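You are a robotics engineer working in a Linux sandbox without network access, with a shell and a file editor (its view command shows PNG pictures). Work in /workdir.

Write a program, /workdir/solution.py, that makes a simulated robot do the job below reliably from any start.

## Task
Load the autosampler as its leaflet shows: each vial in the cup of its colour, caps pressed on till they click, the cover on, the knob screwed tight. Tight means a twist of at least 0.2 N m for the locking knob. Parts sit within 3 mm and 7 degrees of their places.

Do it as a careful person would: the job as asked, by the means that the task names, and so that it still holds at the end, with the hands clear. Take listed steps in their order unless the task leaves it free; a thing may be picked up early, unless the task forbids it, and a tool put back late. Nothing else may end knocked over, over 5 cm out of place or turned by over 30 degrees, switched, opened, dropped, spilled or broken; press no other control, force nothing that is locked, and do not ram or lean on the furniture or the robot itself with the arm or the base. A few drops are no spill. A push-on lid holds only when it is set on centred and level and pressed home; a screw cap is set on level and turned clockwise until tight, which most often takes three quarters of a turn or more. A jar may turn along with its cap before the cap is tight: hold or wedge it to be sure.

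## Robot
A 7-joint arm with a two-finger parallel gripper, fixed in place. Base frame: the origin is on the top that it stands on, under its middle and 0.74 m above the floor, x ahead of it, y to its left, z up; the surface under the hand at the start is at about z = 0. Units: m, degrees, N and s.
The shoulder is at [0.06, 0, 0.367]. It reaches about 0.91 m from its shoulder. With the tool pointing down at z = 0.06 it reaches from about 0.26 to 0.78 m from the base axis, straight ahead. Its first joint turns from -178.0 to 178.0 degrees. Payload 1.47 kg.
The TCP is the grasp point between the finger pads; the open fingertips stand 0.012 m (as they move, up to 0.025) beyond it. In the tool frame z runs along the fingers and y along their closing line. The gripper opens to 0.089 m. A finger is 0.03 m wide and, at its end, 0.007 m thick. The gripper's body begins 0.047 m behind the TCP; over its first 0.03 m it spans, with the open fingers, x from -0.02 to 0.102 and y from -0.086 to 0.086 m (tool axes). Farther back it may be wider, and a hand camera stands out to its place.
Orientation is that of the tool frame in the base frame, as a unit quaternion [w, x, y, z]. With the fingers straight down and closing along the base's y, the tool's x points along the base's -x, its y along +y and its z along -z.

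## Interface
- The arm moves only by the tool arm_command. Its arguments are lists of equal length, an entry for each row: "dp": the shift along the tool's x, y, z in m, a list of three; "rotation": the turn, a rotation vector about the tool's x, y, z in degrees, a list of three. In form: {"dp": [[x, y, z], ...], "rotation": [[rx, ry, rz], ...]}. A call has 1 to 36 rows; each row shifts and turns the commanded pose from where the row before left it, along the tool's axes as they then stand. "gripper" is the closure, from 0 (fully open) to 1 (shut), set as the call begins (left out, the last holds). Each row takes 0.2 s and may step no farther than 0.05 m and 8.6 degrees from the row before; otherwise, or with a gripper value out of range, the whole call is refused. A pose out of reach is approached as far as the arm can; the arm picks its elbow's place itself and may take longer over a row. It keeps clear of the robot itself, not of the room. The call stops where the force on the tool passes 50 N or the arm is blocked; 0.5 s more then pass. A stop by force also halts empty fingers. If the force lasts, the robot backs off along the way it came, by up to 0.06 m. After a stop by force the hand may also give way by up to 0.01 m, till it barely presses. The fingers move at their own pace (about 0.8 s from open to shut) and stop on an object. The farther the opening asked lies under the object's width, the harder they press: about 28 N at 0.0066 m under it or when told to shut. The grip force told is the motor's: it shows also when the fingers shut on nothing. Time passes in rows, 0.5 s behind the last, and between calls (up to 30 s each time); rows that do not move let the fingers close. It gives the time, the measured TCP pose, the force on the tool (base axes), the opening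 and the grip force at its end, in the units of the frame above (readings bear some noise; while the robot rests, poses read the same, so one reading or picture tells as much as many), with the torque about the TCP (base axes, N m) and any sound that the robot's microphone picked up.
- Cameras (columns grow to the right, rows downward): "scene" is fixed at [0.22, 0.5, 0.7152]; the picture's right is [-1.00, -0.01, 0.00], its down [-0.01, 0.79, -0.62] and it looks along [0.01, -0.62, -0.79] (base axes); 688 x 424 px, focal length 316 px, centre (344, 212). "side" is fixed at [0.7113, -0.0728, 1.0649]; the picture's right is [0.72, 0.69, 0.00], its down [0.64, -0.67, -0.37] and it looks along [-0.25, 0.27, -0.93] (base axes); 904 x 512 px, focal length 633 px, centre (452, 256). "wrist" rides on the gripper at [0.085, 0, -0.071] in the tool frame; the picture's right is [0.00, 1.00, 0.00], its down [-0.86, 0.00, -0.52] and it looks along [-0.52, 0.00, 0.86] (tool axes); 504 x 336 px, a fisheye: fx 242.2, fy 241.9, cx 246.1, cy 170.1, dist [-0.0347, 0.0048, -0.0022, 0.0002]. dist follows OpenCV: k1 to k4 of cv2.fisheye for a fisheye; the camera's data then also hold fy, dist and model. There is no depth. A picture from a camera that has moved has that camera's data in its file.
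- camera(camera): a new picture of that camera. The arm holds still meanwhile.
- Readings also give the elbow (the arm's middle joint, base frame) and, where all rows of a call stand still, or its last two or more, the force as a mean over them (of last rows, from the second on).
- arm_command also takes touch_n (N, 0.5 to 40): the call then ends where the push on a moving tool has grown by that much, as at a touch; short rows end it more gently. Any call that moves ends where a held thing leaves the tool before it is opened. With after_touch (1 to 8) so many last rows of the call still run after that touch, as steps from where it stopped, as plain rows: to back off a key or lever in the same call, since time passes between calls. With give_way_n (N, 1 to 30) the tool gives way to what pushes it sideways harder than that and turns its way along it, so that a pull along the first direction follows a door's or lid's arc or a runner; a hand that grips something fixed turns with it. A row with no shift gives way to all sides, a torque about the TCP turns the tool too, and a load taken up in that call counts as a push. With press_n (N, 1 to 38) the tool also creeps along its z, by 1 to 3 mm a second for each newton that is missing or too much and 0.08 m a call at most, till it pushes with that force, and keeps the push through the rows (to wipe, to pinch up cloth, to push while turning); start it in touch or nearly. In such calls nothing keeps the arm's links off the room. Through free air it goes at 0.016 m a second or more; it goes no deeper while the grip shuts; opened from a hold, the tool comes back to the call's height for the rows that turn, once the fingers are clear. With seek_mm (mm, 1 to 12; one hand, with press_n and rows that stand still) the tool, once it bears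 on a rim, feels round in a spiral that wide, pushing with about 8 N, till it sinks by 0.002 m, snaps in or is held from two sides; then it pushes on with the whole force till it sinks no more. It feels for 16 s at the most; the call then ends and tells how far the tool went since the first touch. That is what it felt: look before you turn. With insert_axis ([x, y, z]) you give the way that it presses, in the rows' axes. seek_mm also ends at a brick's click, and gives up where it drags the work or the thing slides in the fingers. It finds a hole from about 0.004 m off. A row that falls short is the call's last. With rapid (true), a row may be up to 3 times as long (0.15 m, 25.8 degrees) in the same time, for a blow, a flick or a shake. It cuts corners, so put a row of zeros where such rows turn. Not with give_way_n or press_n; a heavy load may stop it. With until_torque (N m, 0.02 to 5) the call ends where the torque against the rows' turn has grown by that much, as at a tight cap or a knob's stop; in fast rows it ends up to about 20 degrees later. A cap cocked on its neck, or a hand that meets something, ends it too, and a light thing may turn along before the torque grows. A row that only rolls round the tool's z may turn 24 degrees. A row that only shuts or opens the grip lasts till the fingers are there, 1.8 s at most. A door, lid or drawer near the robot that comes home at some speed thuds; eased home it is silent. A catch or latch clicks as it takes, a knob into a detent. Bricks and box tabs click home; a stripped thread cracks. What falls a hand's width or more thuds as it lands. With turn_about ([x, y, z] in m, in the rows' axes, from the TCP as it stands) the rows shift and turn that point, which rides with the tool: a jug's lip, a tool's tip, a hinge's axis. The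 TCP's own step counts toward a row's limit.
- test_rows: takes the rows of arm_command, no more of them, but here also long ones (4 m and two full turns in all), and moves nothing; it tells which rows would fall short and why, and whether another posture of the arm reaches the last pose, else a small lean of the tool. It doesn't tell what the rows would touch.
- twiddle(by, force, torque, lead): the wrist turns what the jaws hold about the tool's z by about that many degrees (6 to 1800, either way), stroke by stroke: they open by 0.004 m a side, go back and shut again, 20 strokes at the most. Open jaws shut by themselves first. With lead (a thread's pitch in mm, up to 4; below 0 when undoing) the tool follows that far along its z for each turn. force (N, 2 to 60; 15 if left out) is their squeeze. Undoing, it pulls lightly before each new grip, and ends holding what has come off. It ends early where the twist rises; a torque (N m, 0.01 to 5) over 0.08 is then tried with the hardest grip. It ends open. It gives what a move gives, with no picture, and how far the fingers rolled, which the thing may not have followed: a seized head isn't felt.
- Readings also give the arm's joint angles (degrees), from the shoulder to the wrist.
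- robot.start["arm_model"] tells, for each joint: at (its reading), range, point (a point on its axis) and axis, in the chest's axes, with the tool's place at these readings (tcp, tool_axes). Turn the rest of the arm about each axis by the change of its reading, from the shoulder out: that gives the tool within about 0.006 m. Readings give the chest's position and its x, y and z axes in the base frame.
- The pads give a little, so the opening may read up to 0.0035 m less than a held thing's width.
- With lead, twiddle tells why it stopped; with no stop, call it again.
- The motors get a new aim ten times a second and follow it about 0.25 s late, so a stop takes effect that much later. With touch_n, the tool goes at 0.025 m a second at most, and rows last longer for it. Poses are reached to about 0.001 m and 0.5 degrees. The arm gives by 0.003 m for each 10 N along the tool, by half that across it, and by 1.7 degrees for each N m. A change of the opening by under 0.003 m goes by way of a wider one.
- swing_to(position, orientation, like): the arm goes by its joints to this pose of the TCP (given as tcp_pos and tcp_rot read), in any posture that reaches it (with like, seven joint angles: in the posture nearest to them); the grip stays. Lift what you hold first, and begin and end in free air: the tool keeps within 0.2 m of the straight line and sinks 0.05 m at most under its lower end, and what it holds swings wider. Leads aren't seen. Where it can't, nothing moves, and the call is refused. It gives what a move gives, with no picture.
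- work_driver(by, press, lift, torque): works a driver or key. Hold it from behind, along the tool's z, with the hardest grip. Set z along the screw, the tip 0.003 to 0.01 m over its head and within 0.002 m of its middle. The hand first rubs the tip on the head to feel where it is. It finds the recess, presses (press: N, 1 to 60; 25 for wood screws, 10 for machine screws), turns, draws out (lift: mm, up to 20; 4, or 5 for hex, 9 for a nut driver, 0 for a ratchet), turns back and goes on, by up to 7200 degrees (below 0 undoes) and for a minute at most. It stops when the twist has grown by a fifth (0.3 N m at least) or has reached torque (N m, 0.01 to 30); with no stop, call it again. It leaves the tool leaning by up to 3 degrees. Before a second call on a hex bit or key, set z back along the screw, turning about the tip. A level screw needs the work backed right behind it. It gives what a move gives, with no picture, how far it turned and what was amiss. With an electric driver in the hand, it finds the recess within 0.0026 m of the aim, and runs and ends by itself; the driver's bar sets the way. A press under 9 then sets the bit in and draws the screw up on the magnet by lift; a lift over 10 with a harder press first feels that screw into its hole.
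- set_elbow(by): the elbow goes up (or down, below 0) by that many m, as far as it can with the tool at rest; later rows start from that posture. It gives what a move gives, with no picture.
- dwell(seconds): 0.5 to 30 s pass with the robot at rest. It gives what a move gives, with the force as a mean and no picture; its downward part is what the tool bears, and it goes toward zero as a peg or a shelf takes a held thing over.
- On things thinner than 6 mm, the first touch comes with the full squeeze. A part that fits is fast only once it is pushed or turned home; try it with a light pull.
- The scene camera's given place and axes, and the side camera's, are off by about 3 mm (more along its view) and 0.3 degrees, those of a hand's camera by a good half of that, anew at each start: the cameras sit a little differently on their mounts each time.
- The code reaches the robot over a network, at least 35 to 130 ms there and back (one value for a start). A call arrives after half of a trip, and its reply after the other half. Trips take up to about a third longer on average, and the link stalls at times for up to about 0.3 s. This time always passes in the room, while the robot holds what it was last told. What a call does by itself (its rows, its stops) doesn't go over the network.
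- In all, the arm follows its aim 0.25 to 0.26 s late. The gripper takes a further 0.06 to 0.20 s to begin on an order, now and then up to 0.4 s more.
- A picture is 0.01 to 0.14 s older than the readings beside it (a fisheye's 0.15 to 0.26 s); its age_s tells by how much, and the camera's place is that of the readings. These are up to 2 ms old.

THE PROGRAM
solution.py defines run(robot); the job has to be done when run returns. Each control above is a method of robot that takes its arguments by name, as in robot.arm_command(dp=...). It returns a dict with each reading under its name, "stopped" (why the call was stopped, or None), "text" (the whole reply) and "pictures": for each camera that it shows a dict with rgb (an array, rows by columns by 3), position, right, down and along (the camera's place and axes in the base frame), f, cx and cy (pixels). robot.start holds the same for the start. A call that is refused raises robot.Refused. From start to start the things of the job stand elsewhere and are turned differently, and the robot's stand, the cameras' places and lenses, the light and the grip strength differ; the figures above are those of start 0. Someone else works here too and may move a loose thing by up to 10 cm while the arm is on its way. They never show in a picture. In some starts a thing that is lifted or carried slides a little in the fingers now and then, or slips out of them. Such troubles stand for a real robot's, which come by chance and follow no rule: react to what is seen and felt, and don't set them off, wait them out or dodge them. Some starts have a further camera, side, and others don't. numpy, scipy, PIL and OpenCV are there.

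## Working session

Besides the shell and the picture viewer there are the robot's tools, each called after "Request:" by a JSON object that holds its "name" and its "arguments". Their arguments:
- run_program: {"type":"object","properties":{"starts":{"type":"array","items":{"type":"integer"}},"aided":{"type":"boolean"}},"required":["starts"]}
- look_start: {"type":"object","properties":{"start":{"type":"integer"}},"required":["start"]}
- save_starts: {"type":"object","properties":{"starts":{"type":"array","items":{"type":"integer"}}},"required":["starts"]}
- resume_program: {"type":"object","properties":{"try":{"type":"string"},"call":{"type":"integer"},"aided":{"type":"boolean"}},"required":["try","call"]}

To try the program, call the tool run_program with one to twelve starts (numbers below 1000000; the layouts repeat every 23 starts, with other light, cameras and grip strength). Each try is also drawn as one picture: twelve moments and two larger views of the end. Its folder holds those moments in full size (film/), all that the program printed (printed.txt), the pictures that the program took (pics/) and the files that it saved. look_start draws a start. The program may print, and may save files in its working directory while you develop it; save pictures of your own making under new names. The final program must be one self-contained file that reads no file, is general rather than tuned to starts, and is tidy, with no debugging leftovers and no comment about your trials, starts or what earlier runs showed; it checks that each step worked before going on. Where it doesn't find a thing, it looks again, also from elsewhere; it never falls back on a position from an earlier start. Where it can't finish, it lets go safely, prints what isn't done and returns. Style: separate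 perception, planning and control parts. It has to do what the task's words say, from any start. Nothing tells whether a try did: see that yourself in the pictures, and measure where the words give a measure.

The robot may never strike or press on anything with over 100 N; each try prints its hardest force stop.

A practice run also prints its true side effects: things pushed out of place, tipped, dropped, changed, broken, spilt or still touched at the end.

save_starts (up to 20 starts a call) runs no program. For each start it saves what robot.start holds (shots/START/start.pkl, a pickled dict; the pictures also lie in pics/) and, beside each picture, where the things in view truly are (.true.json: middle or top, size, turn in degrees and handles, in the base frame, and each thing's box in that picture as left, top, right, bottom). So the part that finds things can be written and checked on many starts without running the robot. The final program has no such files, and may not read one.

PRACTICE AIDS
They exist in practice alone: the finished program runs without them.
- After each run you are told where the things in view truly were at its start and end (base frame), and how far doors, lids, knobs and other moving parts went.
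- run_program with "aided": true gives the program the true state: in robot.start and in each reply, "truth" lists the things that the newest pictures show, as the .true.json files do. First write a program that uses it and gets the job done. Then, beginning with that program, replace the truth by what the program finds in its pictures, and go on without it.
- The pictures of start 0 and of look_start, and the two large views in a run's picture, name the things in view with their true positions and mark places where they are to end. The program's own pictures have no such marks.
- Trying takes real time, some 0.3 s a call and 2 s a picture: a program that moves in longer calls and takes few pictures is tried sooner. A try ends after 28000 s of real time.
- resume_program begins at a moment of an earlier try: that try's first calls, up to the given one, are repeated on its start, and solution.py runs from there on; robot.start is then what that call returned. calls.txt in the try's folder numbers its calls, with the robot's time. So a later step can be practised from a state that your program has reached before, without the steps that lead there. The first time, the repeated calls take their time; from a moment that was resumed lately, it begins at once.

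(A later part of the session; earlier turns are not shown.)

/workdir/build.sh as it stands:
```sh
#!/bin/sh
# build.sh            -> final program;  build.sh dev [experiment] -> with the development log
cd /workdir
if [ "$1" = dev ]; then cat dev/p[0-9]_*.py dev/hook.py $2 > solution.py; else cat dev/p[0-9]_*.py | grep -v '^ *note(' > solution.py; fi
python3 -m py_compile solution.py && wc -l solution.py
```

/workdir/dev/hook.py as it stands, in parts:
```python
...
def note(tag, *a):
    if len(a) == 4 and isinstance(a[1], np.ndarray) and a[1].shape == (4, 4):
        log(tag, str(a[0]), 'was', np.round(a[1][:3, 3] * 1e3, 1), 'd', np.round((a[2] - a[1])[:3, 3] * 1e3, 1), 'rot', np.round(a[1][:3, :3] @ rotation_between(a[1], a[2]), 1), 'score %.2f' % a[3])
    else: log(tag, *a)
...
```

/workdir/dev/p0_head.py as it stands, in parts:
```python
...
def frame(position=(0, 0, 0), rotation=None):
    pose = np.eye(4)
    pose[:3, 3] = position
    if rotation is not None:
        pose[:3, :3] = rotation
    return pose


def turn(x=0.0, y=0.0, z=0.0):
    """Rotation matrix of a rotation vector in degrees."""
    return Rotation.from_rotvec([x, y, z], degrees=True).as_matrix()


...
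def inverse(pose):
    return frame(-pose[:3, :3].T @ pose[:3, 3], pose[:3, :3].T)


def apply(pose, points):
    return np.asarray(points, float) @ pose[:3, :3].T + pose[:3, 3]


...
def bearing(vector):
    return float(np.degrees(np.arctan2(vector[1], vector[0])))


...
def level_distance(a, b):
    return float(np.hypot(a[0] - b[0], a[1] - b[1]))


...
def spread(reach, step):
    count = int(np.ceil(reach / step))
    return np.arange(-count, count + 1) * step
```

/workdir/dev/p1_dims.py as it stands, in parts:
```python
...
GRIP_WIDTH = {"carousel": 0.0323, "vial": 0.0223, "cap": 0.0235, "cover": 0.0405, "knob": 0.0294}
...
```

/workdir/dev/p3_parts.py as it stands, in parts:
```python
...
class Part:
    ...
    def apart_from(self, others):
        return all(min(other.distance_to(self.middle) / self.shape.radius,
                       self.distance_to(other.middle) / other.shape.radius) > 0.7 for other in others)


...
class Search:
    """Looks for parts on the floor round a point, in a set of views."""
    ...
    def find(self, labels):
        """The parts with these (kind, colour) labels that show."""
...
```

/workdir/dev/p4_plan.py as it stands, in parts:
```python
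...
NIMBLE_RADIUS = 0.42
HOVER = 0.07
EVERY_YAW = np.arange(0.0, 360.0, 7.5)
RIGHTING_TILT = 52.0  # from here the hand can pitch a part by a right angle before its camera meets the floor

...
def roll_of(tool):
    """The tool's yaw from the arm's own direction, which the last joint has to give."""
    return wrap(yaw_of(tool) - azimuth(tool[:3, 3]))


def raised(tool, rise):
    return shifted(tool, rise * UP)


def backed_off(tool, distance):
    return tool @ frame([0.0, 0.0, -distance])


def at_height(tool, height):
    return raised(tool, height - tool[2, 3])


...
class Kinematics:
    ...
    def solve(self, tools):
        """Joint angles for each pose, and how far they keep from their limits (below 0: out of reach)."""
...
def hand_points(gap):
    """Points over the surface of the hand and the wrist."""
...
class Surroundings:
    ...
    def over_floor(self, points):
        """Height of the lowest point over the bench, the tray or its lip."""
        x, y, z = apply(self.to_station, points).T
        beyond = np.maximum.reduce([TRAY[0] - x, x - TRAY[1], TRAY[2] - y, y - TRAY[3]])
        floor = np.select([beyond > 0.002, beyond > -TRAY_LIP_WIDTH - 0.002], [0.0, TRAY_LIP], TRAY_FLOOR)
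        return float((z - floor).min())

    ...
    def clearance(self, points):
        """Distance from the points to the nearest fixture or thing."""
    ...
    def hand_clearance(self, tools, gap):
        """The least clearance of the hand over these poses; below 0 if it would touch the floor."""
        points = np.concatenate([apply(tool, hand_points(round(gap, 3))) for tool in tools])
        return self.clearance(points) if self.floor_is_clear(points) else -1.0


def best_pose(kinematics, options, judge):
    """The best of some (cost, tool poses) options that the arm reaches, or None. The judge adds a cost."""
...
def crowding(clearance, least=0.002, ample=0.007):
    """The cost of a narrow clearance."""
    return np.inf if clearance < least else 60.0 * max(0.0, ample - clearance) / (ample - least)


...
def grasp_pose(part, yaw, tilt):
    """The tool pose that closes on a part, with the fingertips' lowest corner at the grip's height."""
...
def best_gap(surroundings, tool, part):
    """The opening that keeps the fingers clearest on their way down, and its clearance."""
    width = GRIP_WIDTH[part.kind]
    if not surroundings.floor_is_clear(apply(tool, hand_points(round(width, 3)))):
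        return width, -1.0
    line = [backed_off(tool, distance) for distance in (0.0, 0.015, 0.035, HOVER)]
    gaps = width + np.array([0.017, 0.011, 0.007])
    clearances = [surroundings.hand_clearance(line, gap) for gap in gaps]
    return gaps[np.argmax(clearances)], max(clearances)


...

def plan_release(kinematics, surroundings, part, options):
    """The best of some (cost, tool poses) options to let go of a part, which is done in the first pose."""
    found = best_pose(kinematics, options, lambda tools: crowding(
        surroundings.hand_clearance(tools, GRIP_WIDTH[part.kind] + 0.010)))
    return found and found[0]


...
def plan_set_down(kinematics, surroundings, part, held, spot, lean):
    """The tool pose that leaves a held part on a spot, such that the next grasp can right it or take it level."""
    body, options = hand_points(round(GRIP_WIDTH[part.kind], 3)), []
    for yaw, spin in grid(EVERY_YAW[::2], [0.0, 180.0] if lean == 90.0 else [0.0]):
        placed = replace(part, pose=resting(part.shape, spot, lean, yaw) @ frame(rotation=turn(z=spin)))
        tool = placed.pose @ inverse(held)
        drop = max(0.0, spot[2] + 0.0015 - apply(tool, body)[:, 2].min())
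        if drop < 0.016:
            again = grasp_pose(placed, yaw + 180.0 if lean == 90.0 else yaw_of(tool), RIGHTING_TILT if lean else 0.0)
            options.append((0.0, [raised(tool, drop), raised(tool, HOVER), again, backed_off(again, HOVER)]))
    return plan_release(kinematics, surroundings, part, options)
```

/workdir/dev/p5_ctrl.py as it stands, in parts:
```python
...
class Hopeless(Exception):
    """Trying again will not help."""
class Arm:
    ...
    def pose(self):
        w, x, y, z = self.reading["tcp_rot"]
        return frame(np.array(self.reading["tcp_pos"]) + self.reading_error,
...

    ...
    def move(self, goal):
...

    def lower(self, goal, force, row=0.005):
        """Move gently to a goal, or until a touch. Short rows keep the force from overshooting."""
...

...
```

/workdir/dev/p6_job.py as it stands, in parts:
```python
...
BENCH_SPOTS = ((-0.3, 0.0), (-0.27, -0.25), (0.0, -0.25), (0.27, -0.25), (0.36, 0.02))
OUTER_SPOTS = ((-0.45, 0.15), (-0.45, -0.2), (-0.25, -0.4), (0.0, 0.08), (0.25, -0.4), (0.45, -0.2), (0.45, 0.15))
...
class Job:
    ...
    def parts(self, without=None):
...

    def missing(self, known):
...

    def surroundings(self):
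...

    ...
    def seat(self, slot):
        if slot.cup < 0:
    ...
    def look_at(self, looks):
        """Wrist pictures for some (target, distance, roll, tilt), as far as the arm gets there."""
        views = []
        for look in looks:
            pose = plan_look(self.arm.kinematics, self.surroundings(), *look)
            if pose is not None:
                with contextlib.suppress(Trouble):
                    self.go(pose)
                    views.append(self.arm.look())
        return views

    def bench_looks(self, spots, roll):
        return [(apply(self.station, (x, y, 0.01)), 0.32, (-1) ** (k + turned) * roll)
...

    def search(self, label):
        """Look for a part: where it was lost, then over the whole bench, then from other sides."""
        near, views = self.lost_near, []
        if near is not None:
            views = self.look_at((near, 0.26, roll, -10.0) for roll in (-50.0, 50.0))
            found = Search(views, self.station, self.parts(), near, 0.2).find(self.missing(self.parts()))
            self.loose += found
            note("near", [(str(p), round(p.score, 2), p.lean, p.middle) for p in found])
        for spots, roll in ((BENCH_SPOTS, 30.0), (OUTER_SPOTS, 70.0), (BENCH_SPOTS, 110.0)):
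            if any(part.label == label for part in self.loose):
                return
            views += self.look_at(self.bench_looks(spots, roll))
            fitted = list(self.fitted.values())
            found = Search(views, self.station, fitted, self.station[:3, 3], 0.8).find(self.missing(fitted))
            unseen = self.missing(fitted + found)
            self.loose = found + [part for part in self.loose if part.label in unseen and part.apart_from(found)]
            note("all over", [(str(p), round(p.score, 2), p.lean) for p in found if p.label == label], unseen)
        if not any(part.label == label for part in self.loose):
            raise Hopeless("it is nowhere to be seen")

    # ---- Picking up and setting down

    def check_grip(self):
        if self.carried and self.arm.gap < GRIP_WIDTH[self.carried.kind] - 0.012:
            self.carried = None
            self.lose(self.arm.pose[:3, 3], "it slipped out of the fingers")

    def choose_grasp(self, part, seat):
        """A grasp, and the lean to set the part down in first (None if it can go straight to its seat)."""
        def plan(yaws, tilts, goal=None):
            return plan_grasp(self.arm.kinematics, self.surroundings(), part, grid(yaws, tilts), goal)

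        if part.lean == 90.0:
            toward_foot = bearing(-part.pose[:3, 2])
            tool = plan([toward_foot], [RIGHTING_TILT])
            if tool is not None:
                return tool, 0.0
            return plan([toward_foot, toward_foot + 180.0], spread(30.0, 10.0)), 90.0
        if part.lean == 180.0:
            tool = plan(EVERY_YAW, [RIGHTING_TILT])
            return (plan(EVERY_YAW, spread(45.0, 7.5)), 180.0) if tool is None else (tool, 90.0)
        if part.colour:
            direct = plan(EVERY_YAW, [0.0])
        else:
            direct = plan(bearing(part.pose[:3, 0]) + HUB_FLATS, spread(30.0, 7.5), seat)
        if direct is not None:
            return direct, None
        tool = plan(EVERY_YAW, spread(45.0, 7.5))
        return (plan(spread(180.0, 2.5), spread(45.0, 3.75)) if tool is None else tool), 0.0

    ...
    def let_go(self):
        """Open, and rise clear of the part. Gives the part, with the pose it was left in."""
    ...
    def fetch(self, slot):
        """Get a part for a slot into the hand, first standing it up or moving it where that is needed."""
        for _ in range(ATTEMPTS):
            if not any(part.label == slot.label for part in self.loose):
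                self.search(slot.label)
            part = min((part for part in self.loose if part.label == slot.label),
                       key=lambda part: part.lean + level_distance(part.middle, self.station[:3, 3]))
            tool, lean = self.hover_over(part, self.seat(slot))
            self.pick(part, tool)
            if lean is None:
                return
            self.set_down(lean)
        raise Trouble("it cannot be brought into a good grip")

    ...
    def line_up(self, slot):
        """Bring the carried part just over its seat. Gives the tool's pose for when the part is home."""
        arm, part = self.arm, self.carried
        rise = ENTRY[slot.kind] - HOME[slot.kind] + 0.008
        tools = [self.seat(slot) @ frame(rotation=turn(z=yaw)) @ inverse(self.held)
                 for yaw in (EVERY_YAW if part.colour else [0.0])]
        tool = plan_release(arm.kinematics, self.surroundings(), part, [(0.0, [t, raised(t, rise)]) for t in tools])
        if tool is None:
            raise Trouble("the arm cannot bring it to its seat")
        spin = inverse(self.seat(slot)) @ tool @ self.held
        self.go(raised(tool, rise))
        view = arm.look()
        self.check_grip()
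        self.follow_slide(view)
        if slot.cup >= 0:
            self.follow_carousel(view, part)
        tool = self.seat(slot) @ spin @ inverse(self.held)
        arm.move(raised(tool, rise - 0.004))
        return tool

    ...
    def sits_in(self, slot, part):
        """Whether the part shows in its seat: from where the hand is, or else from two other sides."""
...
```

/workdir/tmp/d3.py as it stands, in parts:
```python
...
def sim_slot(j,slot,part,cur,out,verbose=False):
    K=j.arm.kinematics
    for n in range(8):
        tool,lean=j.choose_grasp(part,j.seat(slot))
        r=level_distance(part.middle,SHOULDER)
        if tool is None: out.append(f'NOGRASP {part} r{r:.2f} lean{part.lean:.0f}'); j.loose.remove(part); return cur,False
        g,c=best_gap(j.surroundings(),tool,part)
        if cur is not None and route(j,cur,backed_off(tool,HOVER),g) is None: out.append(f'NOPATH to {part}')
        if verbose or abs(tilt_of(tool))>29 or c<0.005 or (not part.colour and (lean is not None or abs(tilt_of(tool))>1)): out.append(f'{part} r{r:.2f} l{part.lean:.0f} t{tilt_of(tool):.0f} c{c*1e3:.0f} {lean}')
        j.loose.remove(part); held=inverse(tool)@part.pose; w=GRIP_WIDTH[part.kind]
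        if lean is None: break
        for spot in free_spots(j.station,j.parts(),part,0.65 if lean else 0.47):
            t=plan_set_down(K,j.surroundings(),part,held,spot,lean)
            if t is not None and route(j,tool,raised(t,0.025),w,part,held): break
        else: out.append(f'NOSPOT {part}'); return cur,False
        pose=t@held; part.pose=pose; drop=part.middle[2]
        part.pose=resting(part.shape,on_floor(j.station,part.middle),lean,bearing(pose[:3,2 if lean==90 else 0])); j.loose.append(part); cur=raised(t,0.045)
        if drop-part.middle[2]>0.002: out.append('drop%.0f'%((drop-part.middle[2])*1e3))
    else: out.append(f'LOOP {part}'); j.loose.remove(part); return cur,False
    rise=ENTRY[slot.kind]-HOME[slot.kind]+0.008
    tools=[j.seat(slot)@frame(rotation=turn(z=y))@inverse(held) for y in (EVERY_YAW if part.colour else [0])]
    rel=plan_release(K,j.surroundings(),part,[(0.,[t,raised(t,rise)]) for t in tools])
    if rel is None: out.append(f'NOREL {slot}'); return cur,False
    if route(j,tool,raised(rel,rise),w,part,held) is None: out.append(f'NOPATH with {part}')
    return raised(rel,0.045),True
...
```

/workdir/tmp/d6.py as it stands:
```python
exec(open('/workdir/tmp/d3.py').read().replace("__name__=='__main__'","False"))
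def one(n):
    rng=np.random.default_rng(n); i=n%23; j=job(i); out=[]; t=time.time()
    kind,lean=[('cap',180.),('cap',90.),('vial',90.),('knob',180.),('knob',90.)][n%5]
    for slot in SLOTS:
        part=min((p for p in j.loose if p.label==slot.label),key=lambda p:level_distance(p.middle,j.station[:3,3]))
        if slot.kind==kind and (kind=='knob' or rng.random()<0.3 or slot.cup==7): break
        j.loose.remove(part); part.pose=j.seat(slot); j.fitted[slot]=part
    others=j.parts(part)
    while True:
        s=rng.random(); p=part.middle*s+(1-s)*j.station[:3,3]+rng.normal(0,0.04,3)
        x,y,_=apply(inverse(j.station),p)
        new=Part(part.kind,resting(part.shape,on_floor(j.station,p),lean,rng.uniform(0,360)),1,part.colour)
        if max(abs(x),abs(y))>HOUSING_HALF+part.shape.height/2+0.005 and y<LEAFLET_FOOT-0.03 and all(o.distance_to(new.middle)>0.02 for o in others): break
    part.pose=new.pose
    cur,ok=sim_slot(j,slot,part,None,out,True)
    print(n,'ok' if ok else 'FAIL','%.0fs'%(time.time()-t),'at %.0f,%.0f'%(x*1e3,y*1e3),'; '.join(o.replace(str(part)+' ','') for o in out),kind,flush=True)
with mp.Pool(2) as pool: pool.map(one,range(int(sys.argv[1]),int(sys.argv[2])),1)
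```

```bash
cd /workdir; python3 - <<'E'
s=open('tmp/d3.py').read()
s=s.replace("w=GRIP_WIDTH[part.kind]\n","w=GRIP_WIDTH[part.kind]\n        if part.colour: held=held@frame(rotation=turn(z=bearing(held[1,:3])-90.0))\n")
open('tmp/d3.py','w').write(s)
E
export OMP_NUM_THREADS=1; time python3 tmp/d6.py 0 150 | grep FAIL
```

```text
4 FAIL 0s at 214,-219 NOGRASP r0.25 lean90 knob
9 FAIL 0s at 344,-73 NOGRASP r0.26 lean90 knob
14 FAIL 0s at 114,-209 NOGRASP r0.52 lean90 knob
12 FAIL 2s at 30,-121 r0.35 l90 t10 c4 90.0; r0.59 l90 t0 c9 90.0; r0.59 l90 t0 c9 90.0; r0.59 l90 t0 c9 90.0; r0.59 l90 t0 c9 90.0; r0.59 l90 t0 c9 90.0; r0.59 l90 t0 c9 90.0; r0.59 l90 t0 c9 90.0; LOOP white vial vial
17 FAIL 2s at -190,-49 r0.66 l90 t0 c9 90.0; r0.67 l90 t0 c9 90.0; r0.67 l90 t0 c9 90.0; r0.67 l90 t0 c9 90.0; r0.67 l90 t0 c9 90.0; r0.67 l90 t0 c9 90.0; r0.67 l90 t0 c9 90.0; r0.67 l90 t0 c9 90.0; LOOP brown vial vial
28 FAIL 0s at 354,-161 NOGRASP r0.77 lean180 knob
34 FAIL 0s at -36,-109 NOGRASP r0.50 lean90 knob
42 FAIL 0s at -86,-209 NOGRASP r0.41 lean90 vial
46 FAIL 0s at -67,-108 NOGRASP r0.39 lean90 cap
47 FAIL 0s at 55,-218 NOGRASP r0.37 lean90 vial
30 FAIL 12s at -32,-100 NOGRASP r0.49 lean180 cap
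56 FAIL 0s at 332,-38 NOGRASP r0.80 lean90 cap
66 FAIL 0s at -4,-100 NOGRASP r0.48 lean90 cap
67 FAIL 0s at 32,-117 NOGRASP r0.43 lean90 vial
71 FAIL 0s at 105,-51 NOGRASP r0.34 lean90 cap
55 FAIL 12s at 104,-22 NOGRASP r0.45 lean180 cap
82 FAIL 0s at -271,-28 NOGRASP r0.77 lean90 vial
87 FAIL 0s at -33,-228 NOGRASP r0.45 lean90 vial
96 FAIL 0s at 249,-192 NOGRASP r0.23 lean90 cap
101 FAIL 0s at 94,-178 NOGRASP r0.38 lean90 cap
106 FAIL 0s at 107,-20 NOGRASP r0.58 lean90 cap
126 FAIL 0s at -53,-208 NOGRASP r0.48 lean90 cap
125 FAIL 12s at 102,-12 NOGRASP r0.61 lean180 cap
142 FAIL 0s at -15,-118 NOGRASP r0.50 lean90 vial
140 FAIL 11s at 49,-97 NOGRASP r0.39 lean180 cap
real	1m22.515s
user	2m38.706s
sys	0m0.602s
```

```bash
cd /workdir; cat > tmp/d8.py <<'E'
src=open('/workdir/tmp/d6.py').read()
exec(src[:src.index('with mp.Pool')].replace("    cur,ok=sim","    globals().update(J=j,P=part)\n    cur,ok=sim"))
one(int(sys.argv[1]))
j,part=J,P; j.loose.append(part)
t=grasp_pose(part,bearing(-part.pose[:3,2]),52.); S=j.surroundings()
print(apply(inverse(j.station),part.middle),roll_of(t),j.arm.kinematics.solve([t,backed_off(t,HOVER)])[1],best_gap(S,t,part),[S.over_floor(apply(t,hand_points(g))) for g in (0.022,0.029,0.039)],[S.clearance(apply(t,hand_points(g))) for g in (0.022,0.029,0.039)])
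E
export OMP_NUM_THREADS=1; python3 tmp/d8.py 12 | tail -1; python3 tmp/d8.py 17 | tail -1
```

```text
[-0.18    0.      0.0171] -71.74812839190577 [17.611  19.4077] (np.float64(0.0393), 0.001472025039675003) [0.0019965134303103205, 0.002143850637147577, 0.002596906285165009] [-7.78741709658061e-05, 0.0034104538849986845, 0.0035830022224066053]
[-0.2    -0.04    0.0171] -4.24247506631005 [53.1284 47.5368] (np.float64(0.0393), 0.0013762702321928125) [0.001996513430310322, 0.0021438506371475787, 0.002596906285165011] [-7.787417096570201e-05, 0.003410453884998733, 0.005940832109551944]
```

```bash
cd /workdir; python3 - <<'E'
s=open('dev/p4_plan.py').read()
def rep(a,b):
    global s
    assert s.count(a)==1,(s.count(a),a)
    s=s.replace(a,b)
rep('''def at_height(tool, height):''','''def approach(tool):
    """Poses on the way along the fingers to a grasp, the grasp itself first."""
    return [backed_off(tool, distance) for distance in (0.0, 0.015, 0.035, HOVER)]


def at_height(tool, height):''')
rep('''    line = [backed_off(tool, distance) for distance in (0.0, 0.015, 0.035, HOVER)]
    gaps = width + np.array([0.017, 0.011, 0.007])
    clearances = [surroundings.hand_clearance(line, gap) for gap in gaps]
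''','''    gaps = width + np.array([0.017, 0.011, 0.007])
    clearances = [surroundings.hand_clearance(approach(tool), gap) for gap in gaps]
''')
rep('''def plan_release(kinematics, surroundings, part, options):
    """The best of some (cost, tool poses) options to let go of a part, which is done in the first pose."""
    found = best_pose(kinematics, options, lambda tools: crowding(
        surroundings.hand_clearance(tools, GRIP_WIDTH[part.kind] + 0.010)))
''','''def plan_release(kinematics, surroundings, part, options, least=0.002):
    """The best of some lists of tool poses to let go of a part, which is done in the first pose."""
    found = best_pose(kinematics, [(0.0, tools) for tools in options], lambda tools: crowding(
        surroundings.hand_clearance(tools, GRIP_WIDTH[part.kind] + RELEASE), least))
''')
rep('''options.append((0.0, [raised(tool, drop), raised(tool, HOVER), again, backed_off(again, HOVER)]))
    return plan_release(kinematics, surroundings, part, options)''','''options.append([raised(tool, drop), raised(tool, HOVER)] + approach(again))
    return plan_release(kinematics, surroundings, part, options, 0.005)''')
rep('HOVER = 0.07\n','HOVER = 0.07\nRELEASE = 0.010  # how much wider than a part the fingers open to leave it\n')
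open('dev/p4_plan.py','w').write(s)

s=open('dev/p6_job.py').read()
rep('[(0.0, [t, raised(t, rise)]) for t in tools]','[[t, raised(t, rise)] for t in tools]')
rep('GRIP_WIDTH[part.kind] + 0.010','GRIP_WIDTH[part.kind] + RELEASE')
rep('spread(30.0, 10.0)), 90.0','spread(45.0, 7.5)), 90.0')
a=s.index('    def search(self, label):'); b=s.index('    # ---- Picking up')
s=s[:a]+'''    def search_near(self, slot):
        """Look round the place where a part was lost. Over the drive, it may have dropped into its slot."""
        near, self.lost_near = self.lost_near, None
        views = self.look_at((near, 0.26, roll, -10.0) for roll in (-50.0, 50.0))
        found = Search(views, self.station, self.parts(), near, 0.2).find(self.missing(self.parts()))
        self.loose += found
        note("near", [(str(p), round(p.score, 2), p.lean, p.middle) for p in found])
        part = Part(slot.kind, self.seat(slot), colour=slot.colour)
        if not found and level_distance(near, part.middle) < 0.05 and self.sits_in(slot, part):
            self.loose.append(part)

    def search_bench(self, label):
        """Look for a part over the whole bench, and then again from other sides."""
        views, fitted = [], list(self.fitted.values())
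        for spots, roll in ((BENCH_SPOTS, 30.0), (OUTER_SPOTS, 70.0), (BENCH_SPOTS, 110.0)):
            views += self.look_at(self.bench_looks(spots, roll))
            found = Search(views, self.station, fitted, self.station[:3, 3], 0.8).find(self.missing(fitted))
            unseen = self.missing(fitted + found)
            self.loose = found + [part for part in self.loose if part.label in unseen and part.apart_from(found)]
            note("all over", [(str(p), round(p.score, 2), p.lean) for p in found if p.label == label], unseen)
            if any(part.label == label for part in self.loose):
                return
        raise Hopeless("it is nowhere to be seen")

'''+s[b:]
rep('''            if not any(part.label == slot.label for part in self.loose):
                self.search(slot.label)
''','''            if self.lost_near is not None:
                self.search_near(slot)
            if not any(part.label == slot.label for part in self.loose):
                self.search_bench(slot.label)
''')
rep('''        with contextlib.suppress(Trouble):
            self.arm.move(raised(self.arm.aim, 0.04))
''','''        with contextlib.suppress(Trouble):
            if self.carried:
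                self.arm.lower(at_height(self.arm.aim, 0.0), 2.0)
                self.let_go()
            self.arm.move(raised(self.arm.aim, 0.04))
''')
open('dev/p6_job.py','w').write(s)
s=open('tmp/d3.py').read()
rep('[(0.,[t,raised(t,rise)]) for t in tools]','[[t,raised(t,rise)] for t in tools]')
open('tmp/d3.py','w').write(s)
E
export OMP_NUM_THREADS=1; time python3 tmp/d6.py 0 150 | grep FAIL; python3 tmp/d3.py | grep -c NO;  sh build.sh dev dev/e11.py
```

```text
4 FAIL 0s at 214,-219 NOGRASP r0.25 lean90 knob
9 FAIL 0s at 344,-73 NOGRASP r0.26 lean90 knob
14 FAIL 0s at 114,-209 NOGRASP r0.52 lean90 knob
28 FAIL 0s at 354,-161 NOGRASP r0.77 lean180 knob
34 FAIL 0s at -36,-109 NOGRASP r0.50 lean90 knob
42 FAIL 0s at -86,-209 NOGRASP r0.41 lean90 vial
30 FAIL 12s at -32,-100 NOGRASP r0.49 lean180 cap
47 FAIL 0s at 55,-218 NOGRASP r0.37 lean90 vial
46 FAIL 0s at -67,-108 NOGRASP r0.39 lean90 cap
66 FAIL 0s at -4,-100 NOGRASP r0.48 lean90 cap
67 FAIL 0s at 32,-117 NOGRASP r0.43 lean90 vial
71 FAIL 0s at 105,-51 NOGRASP r0.34 lean90 cap
55 FAIL 12s at 104,-22 NOGRASP r0.45 lean180 cap
82 FAIL 0s at -271,-28 NOGRASP r0.77 lean90 vial
87 FAIL 0s at -33,-228 NOGRASP r0.45 lean90 vial
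96 FAIL 0s at 249,-192 NOGRASP r0.23 lean90 cap
101 FAIL 0s at 94,-178 NOGRASP r0.38 lean90 cap
106 FAIL 0s at 107,-20 NOGRASP r0.58 lean90 cap
126 FAIL 0s at -53,-208 NOGRASP r0.48 lean90 cap
125 FAIL 11s at 102,-12 NOGRASP r0.61 lean180 cap
142 FAIL 0s at -15,-118 NOGRASP r0.50 lean90 vial
140 FAIL 10s at 49,-97 NOGRASP r0.39 lean180 cap
0
1835 solution.py
real	1m20.664s
user	2m34.464s
sys	0m0.852s
```

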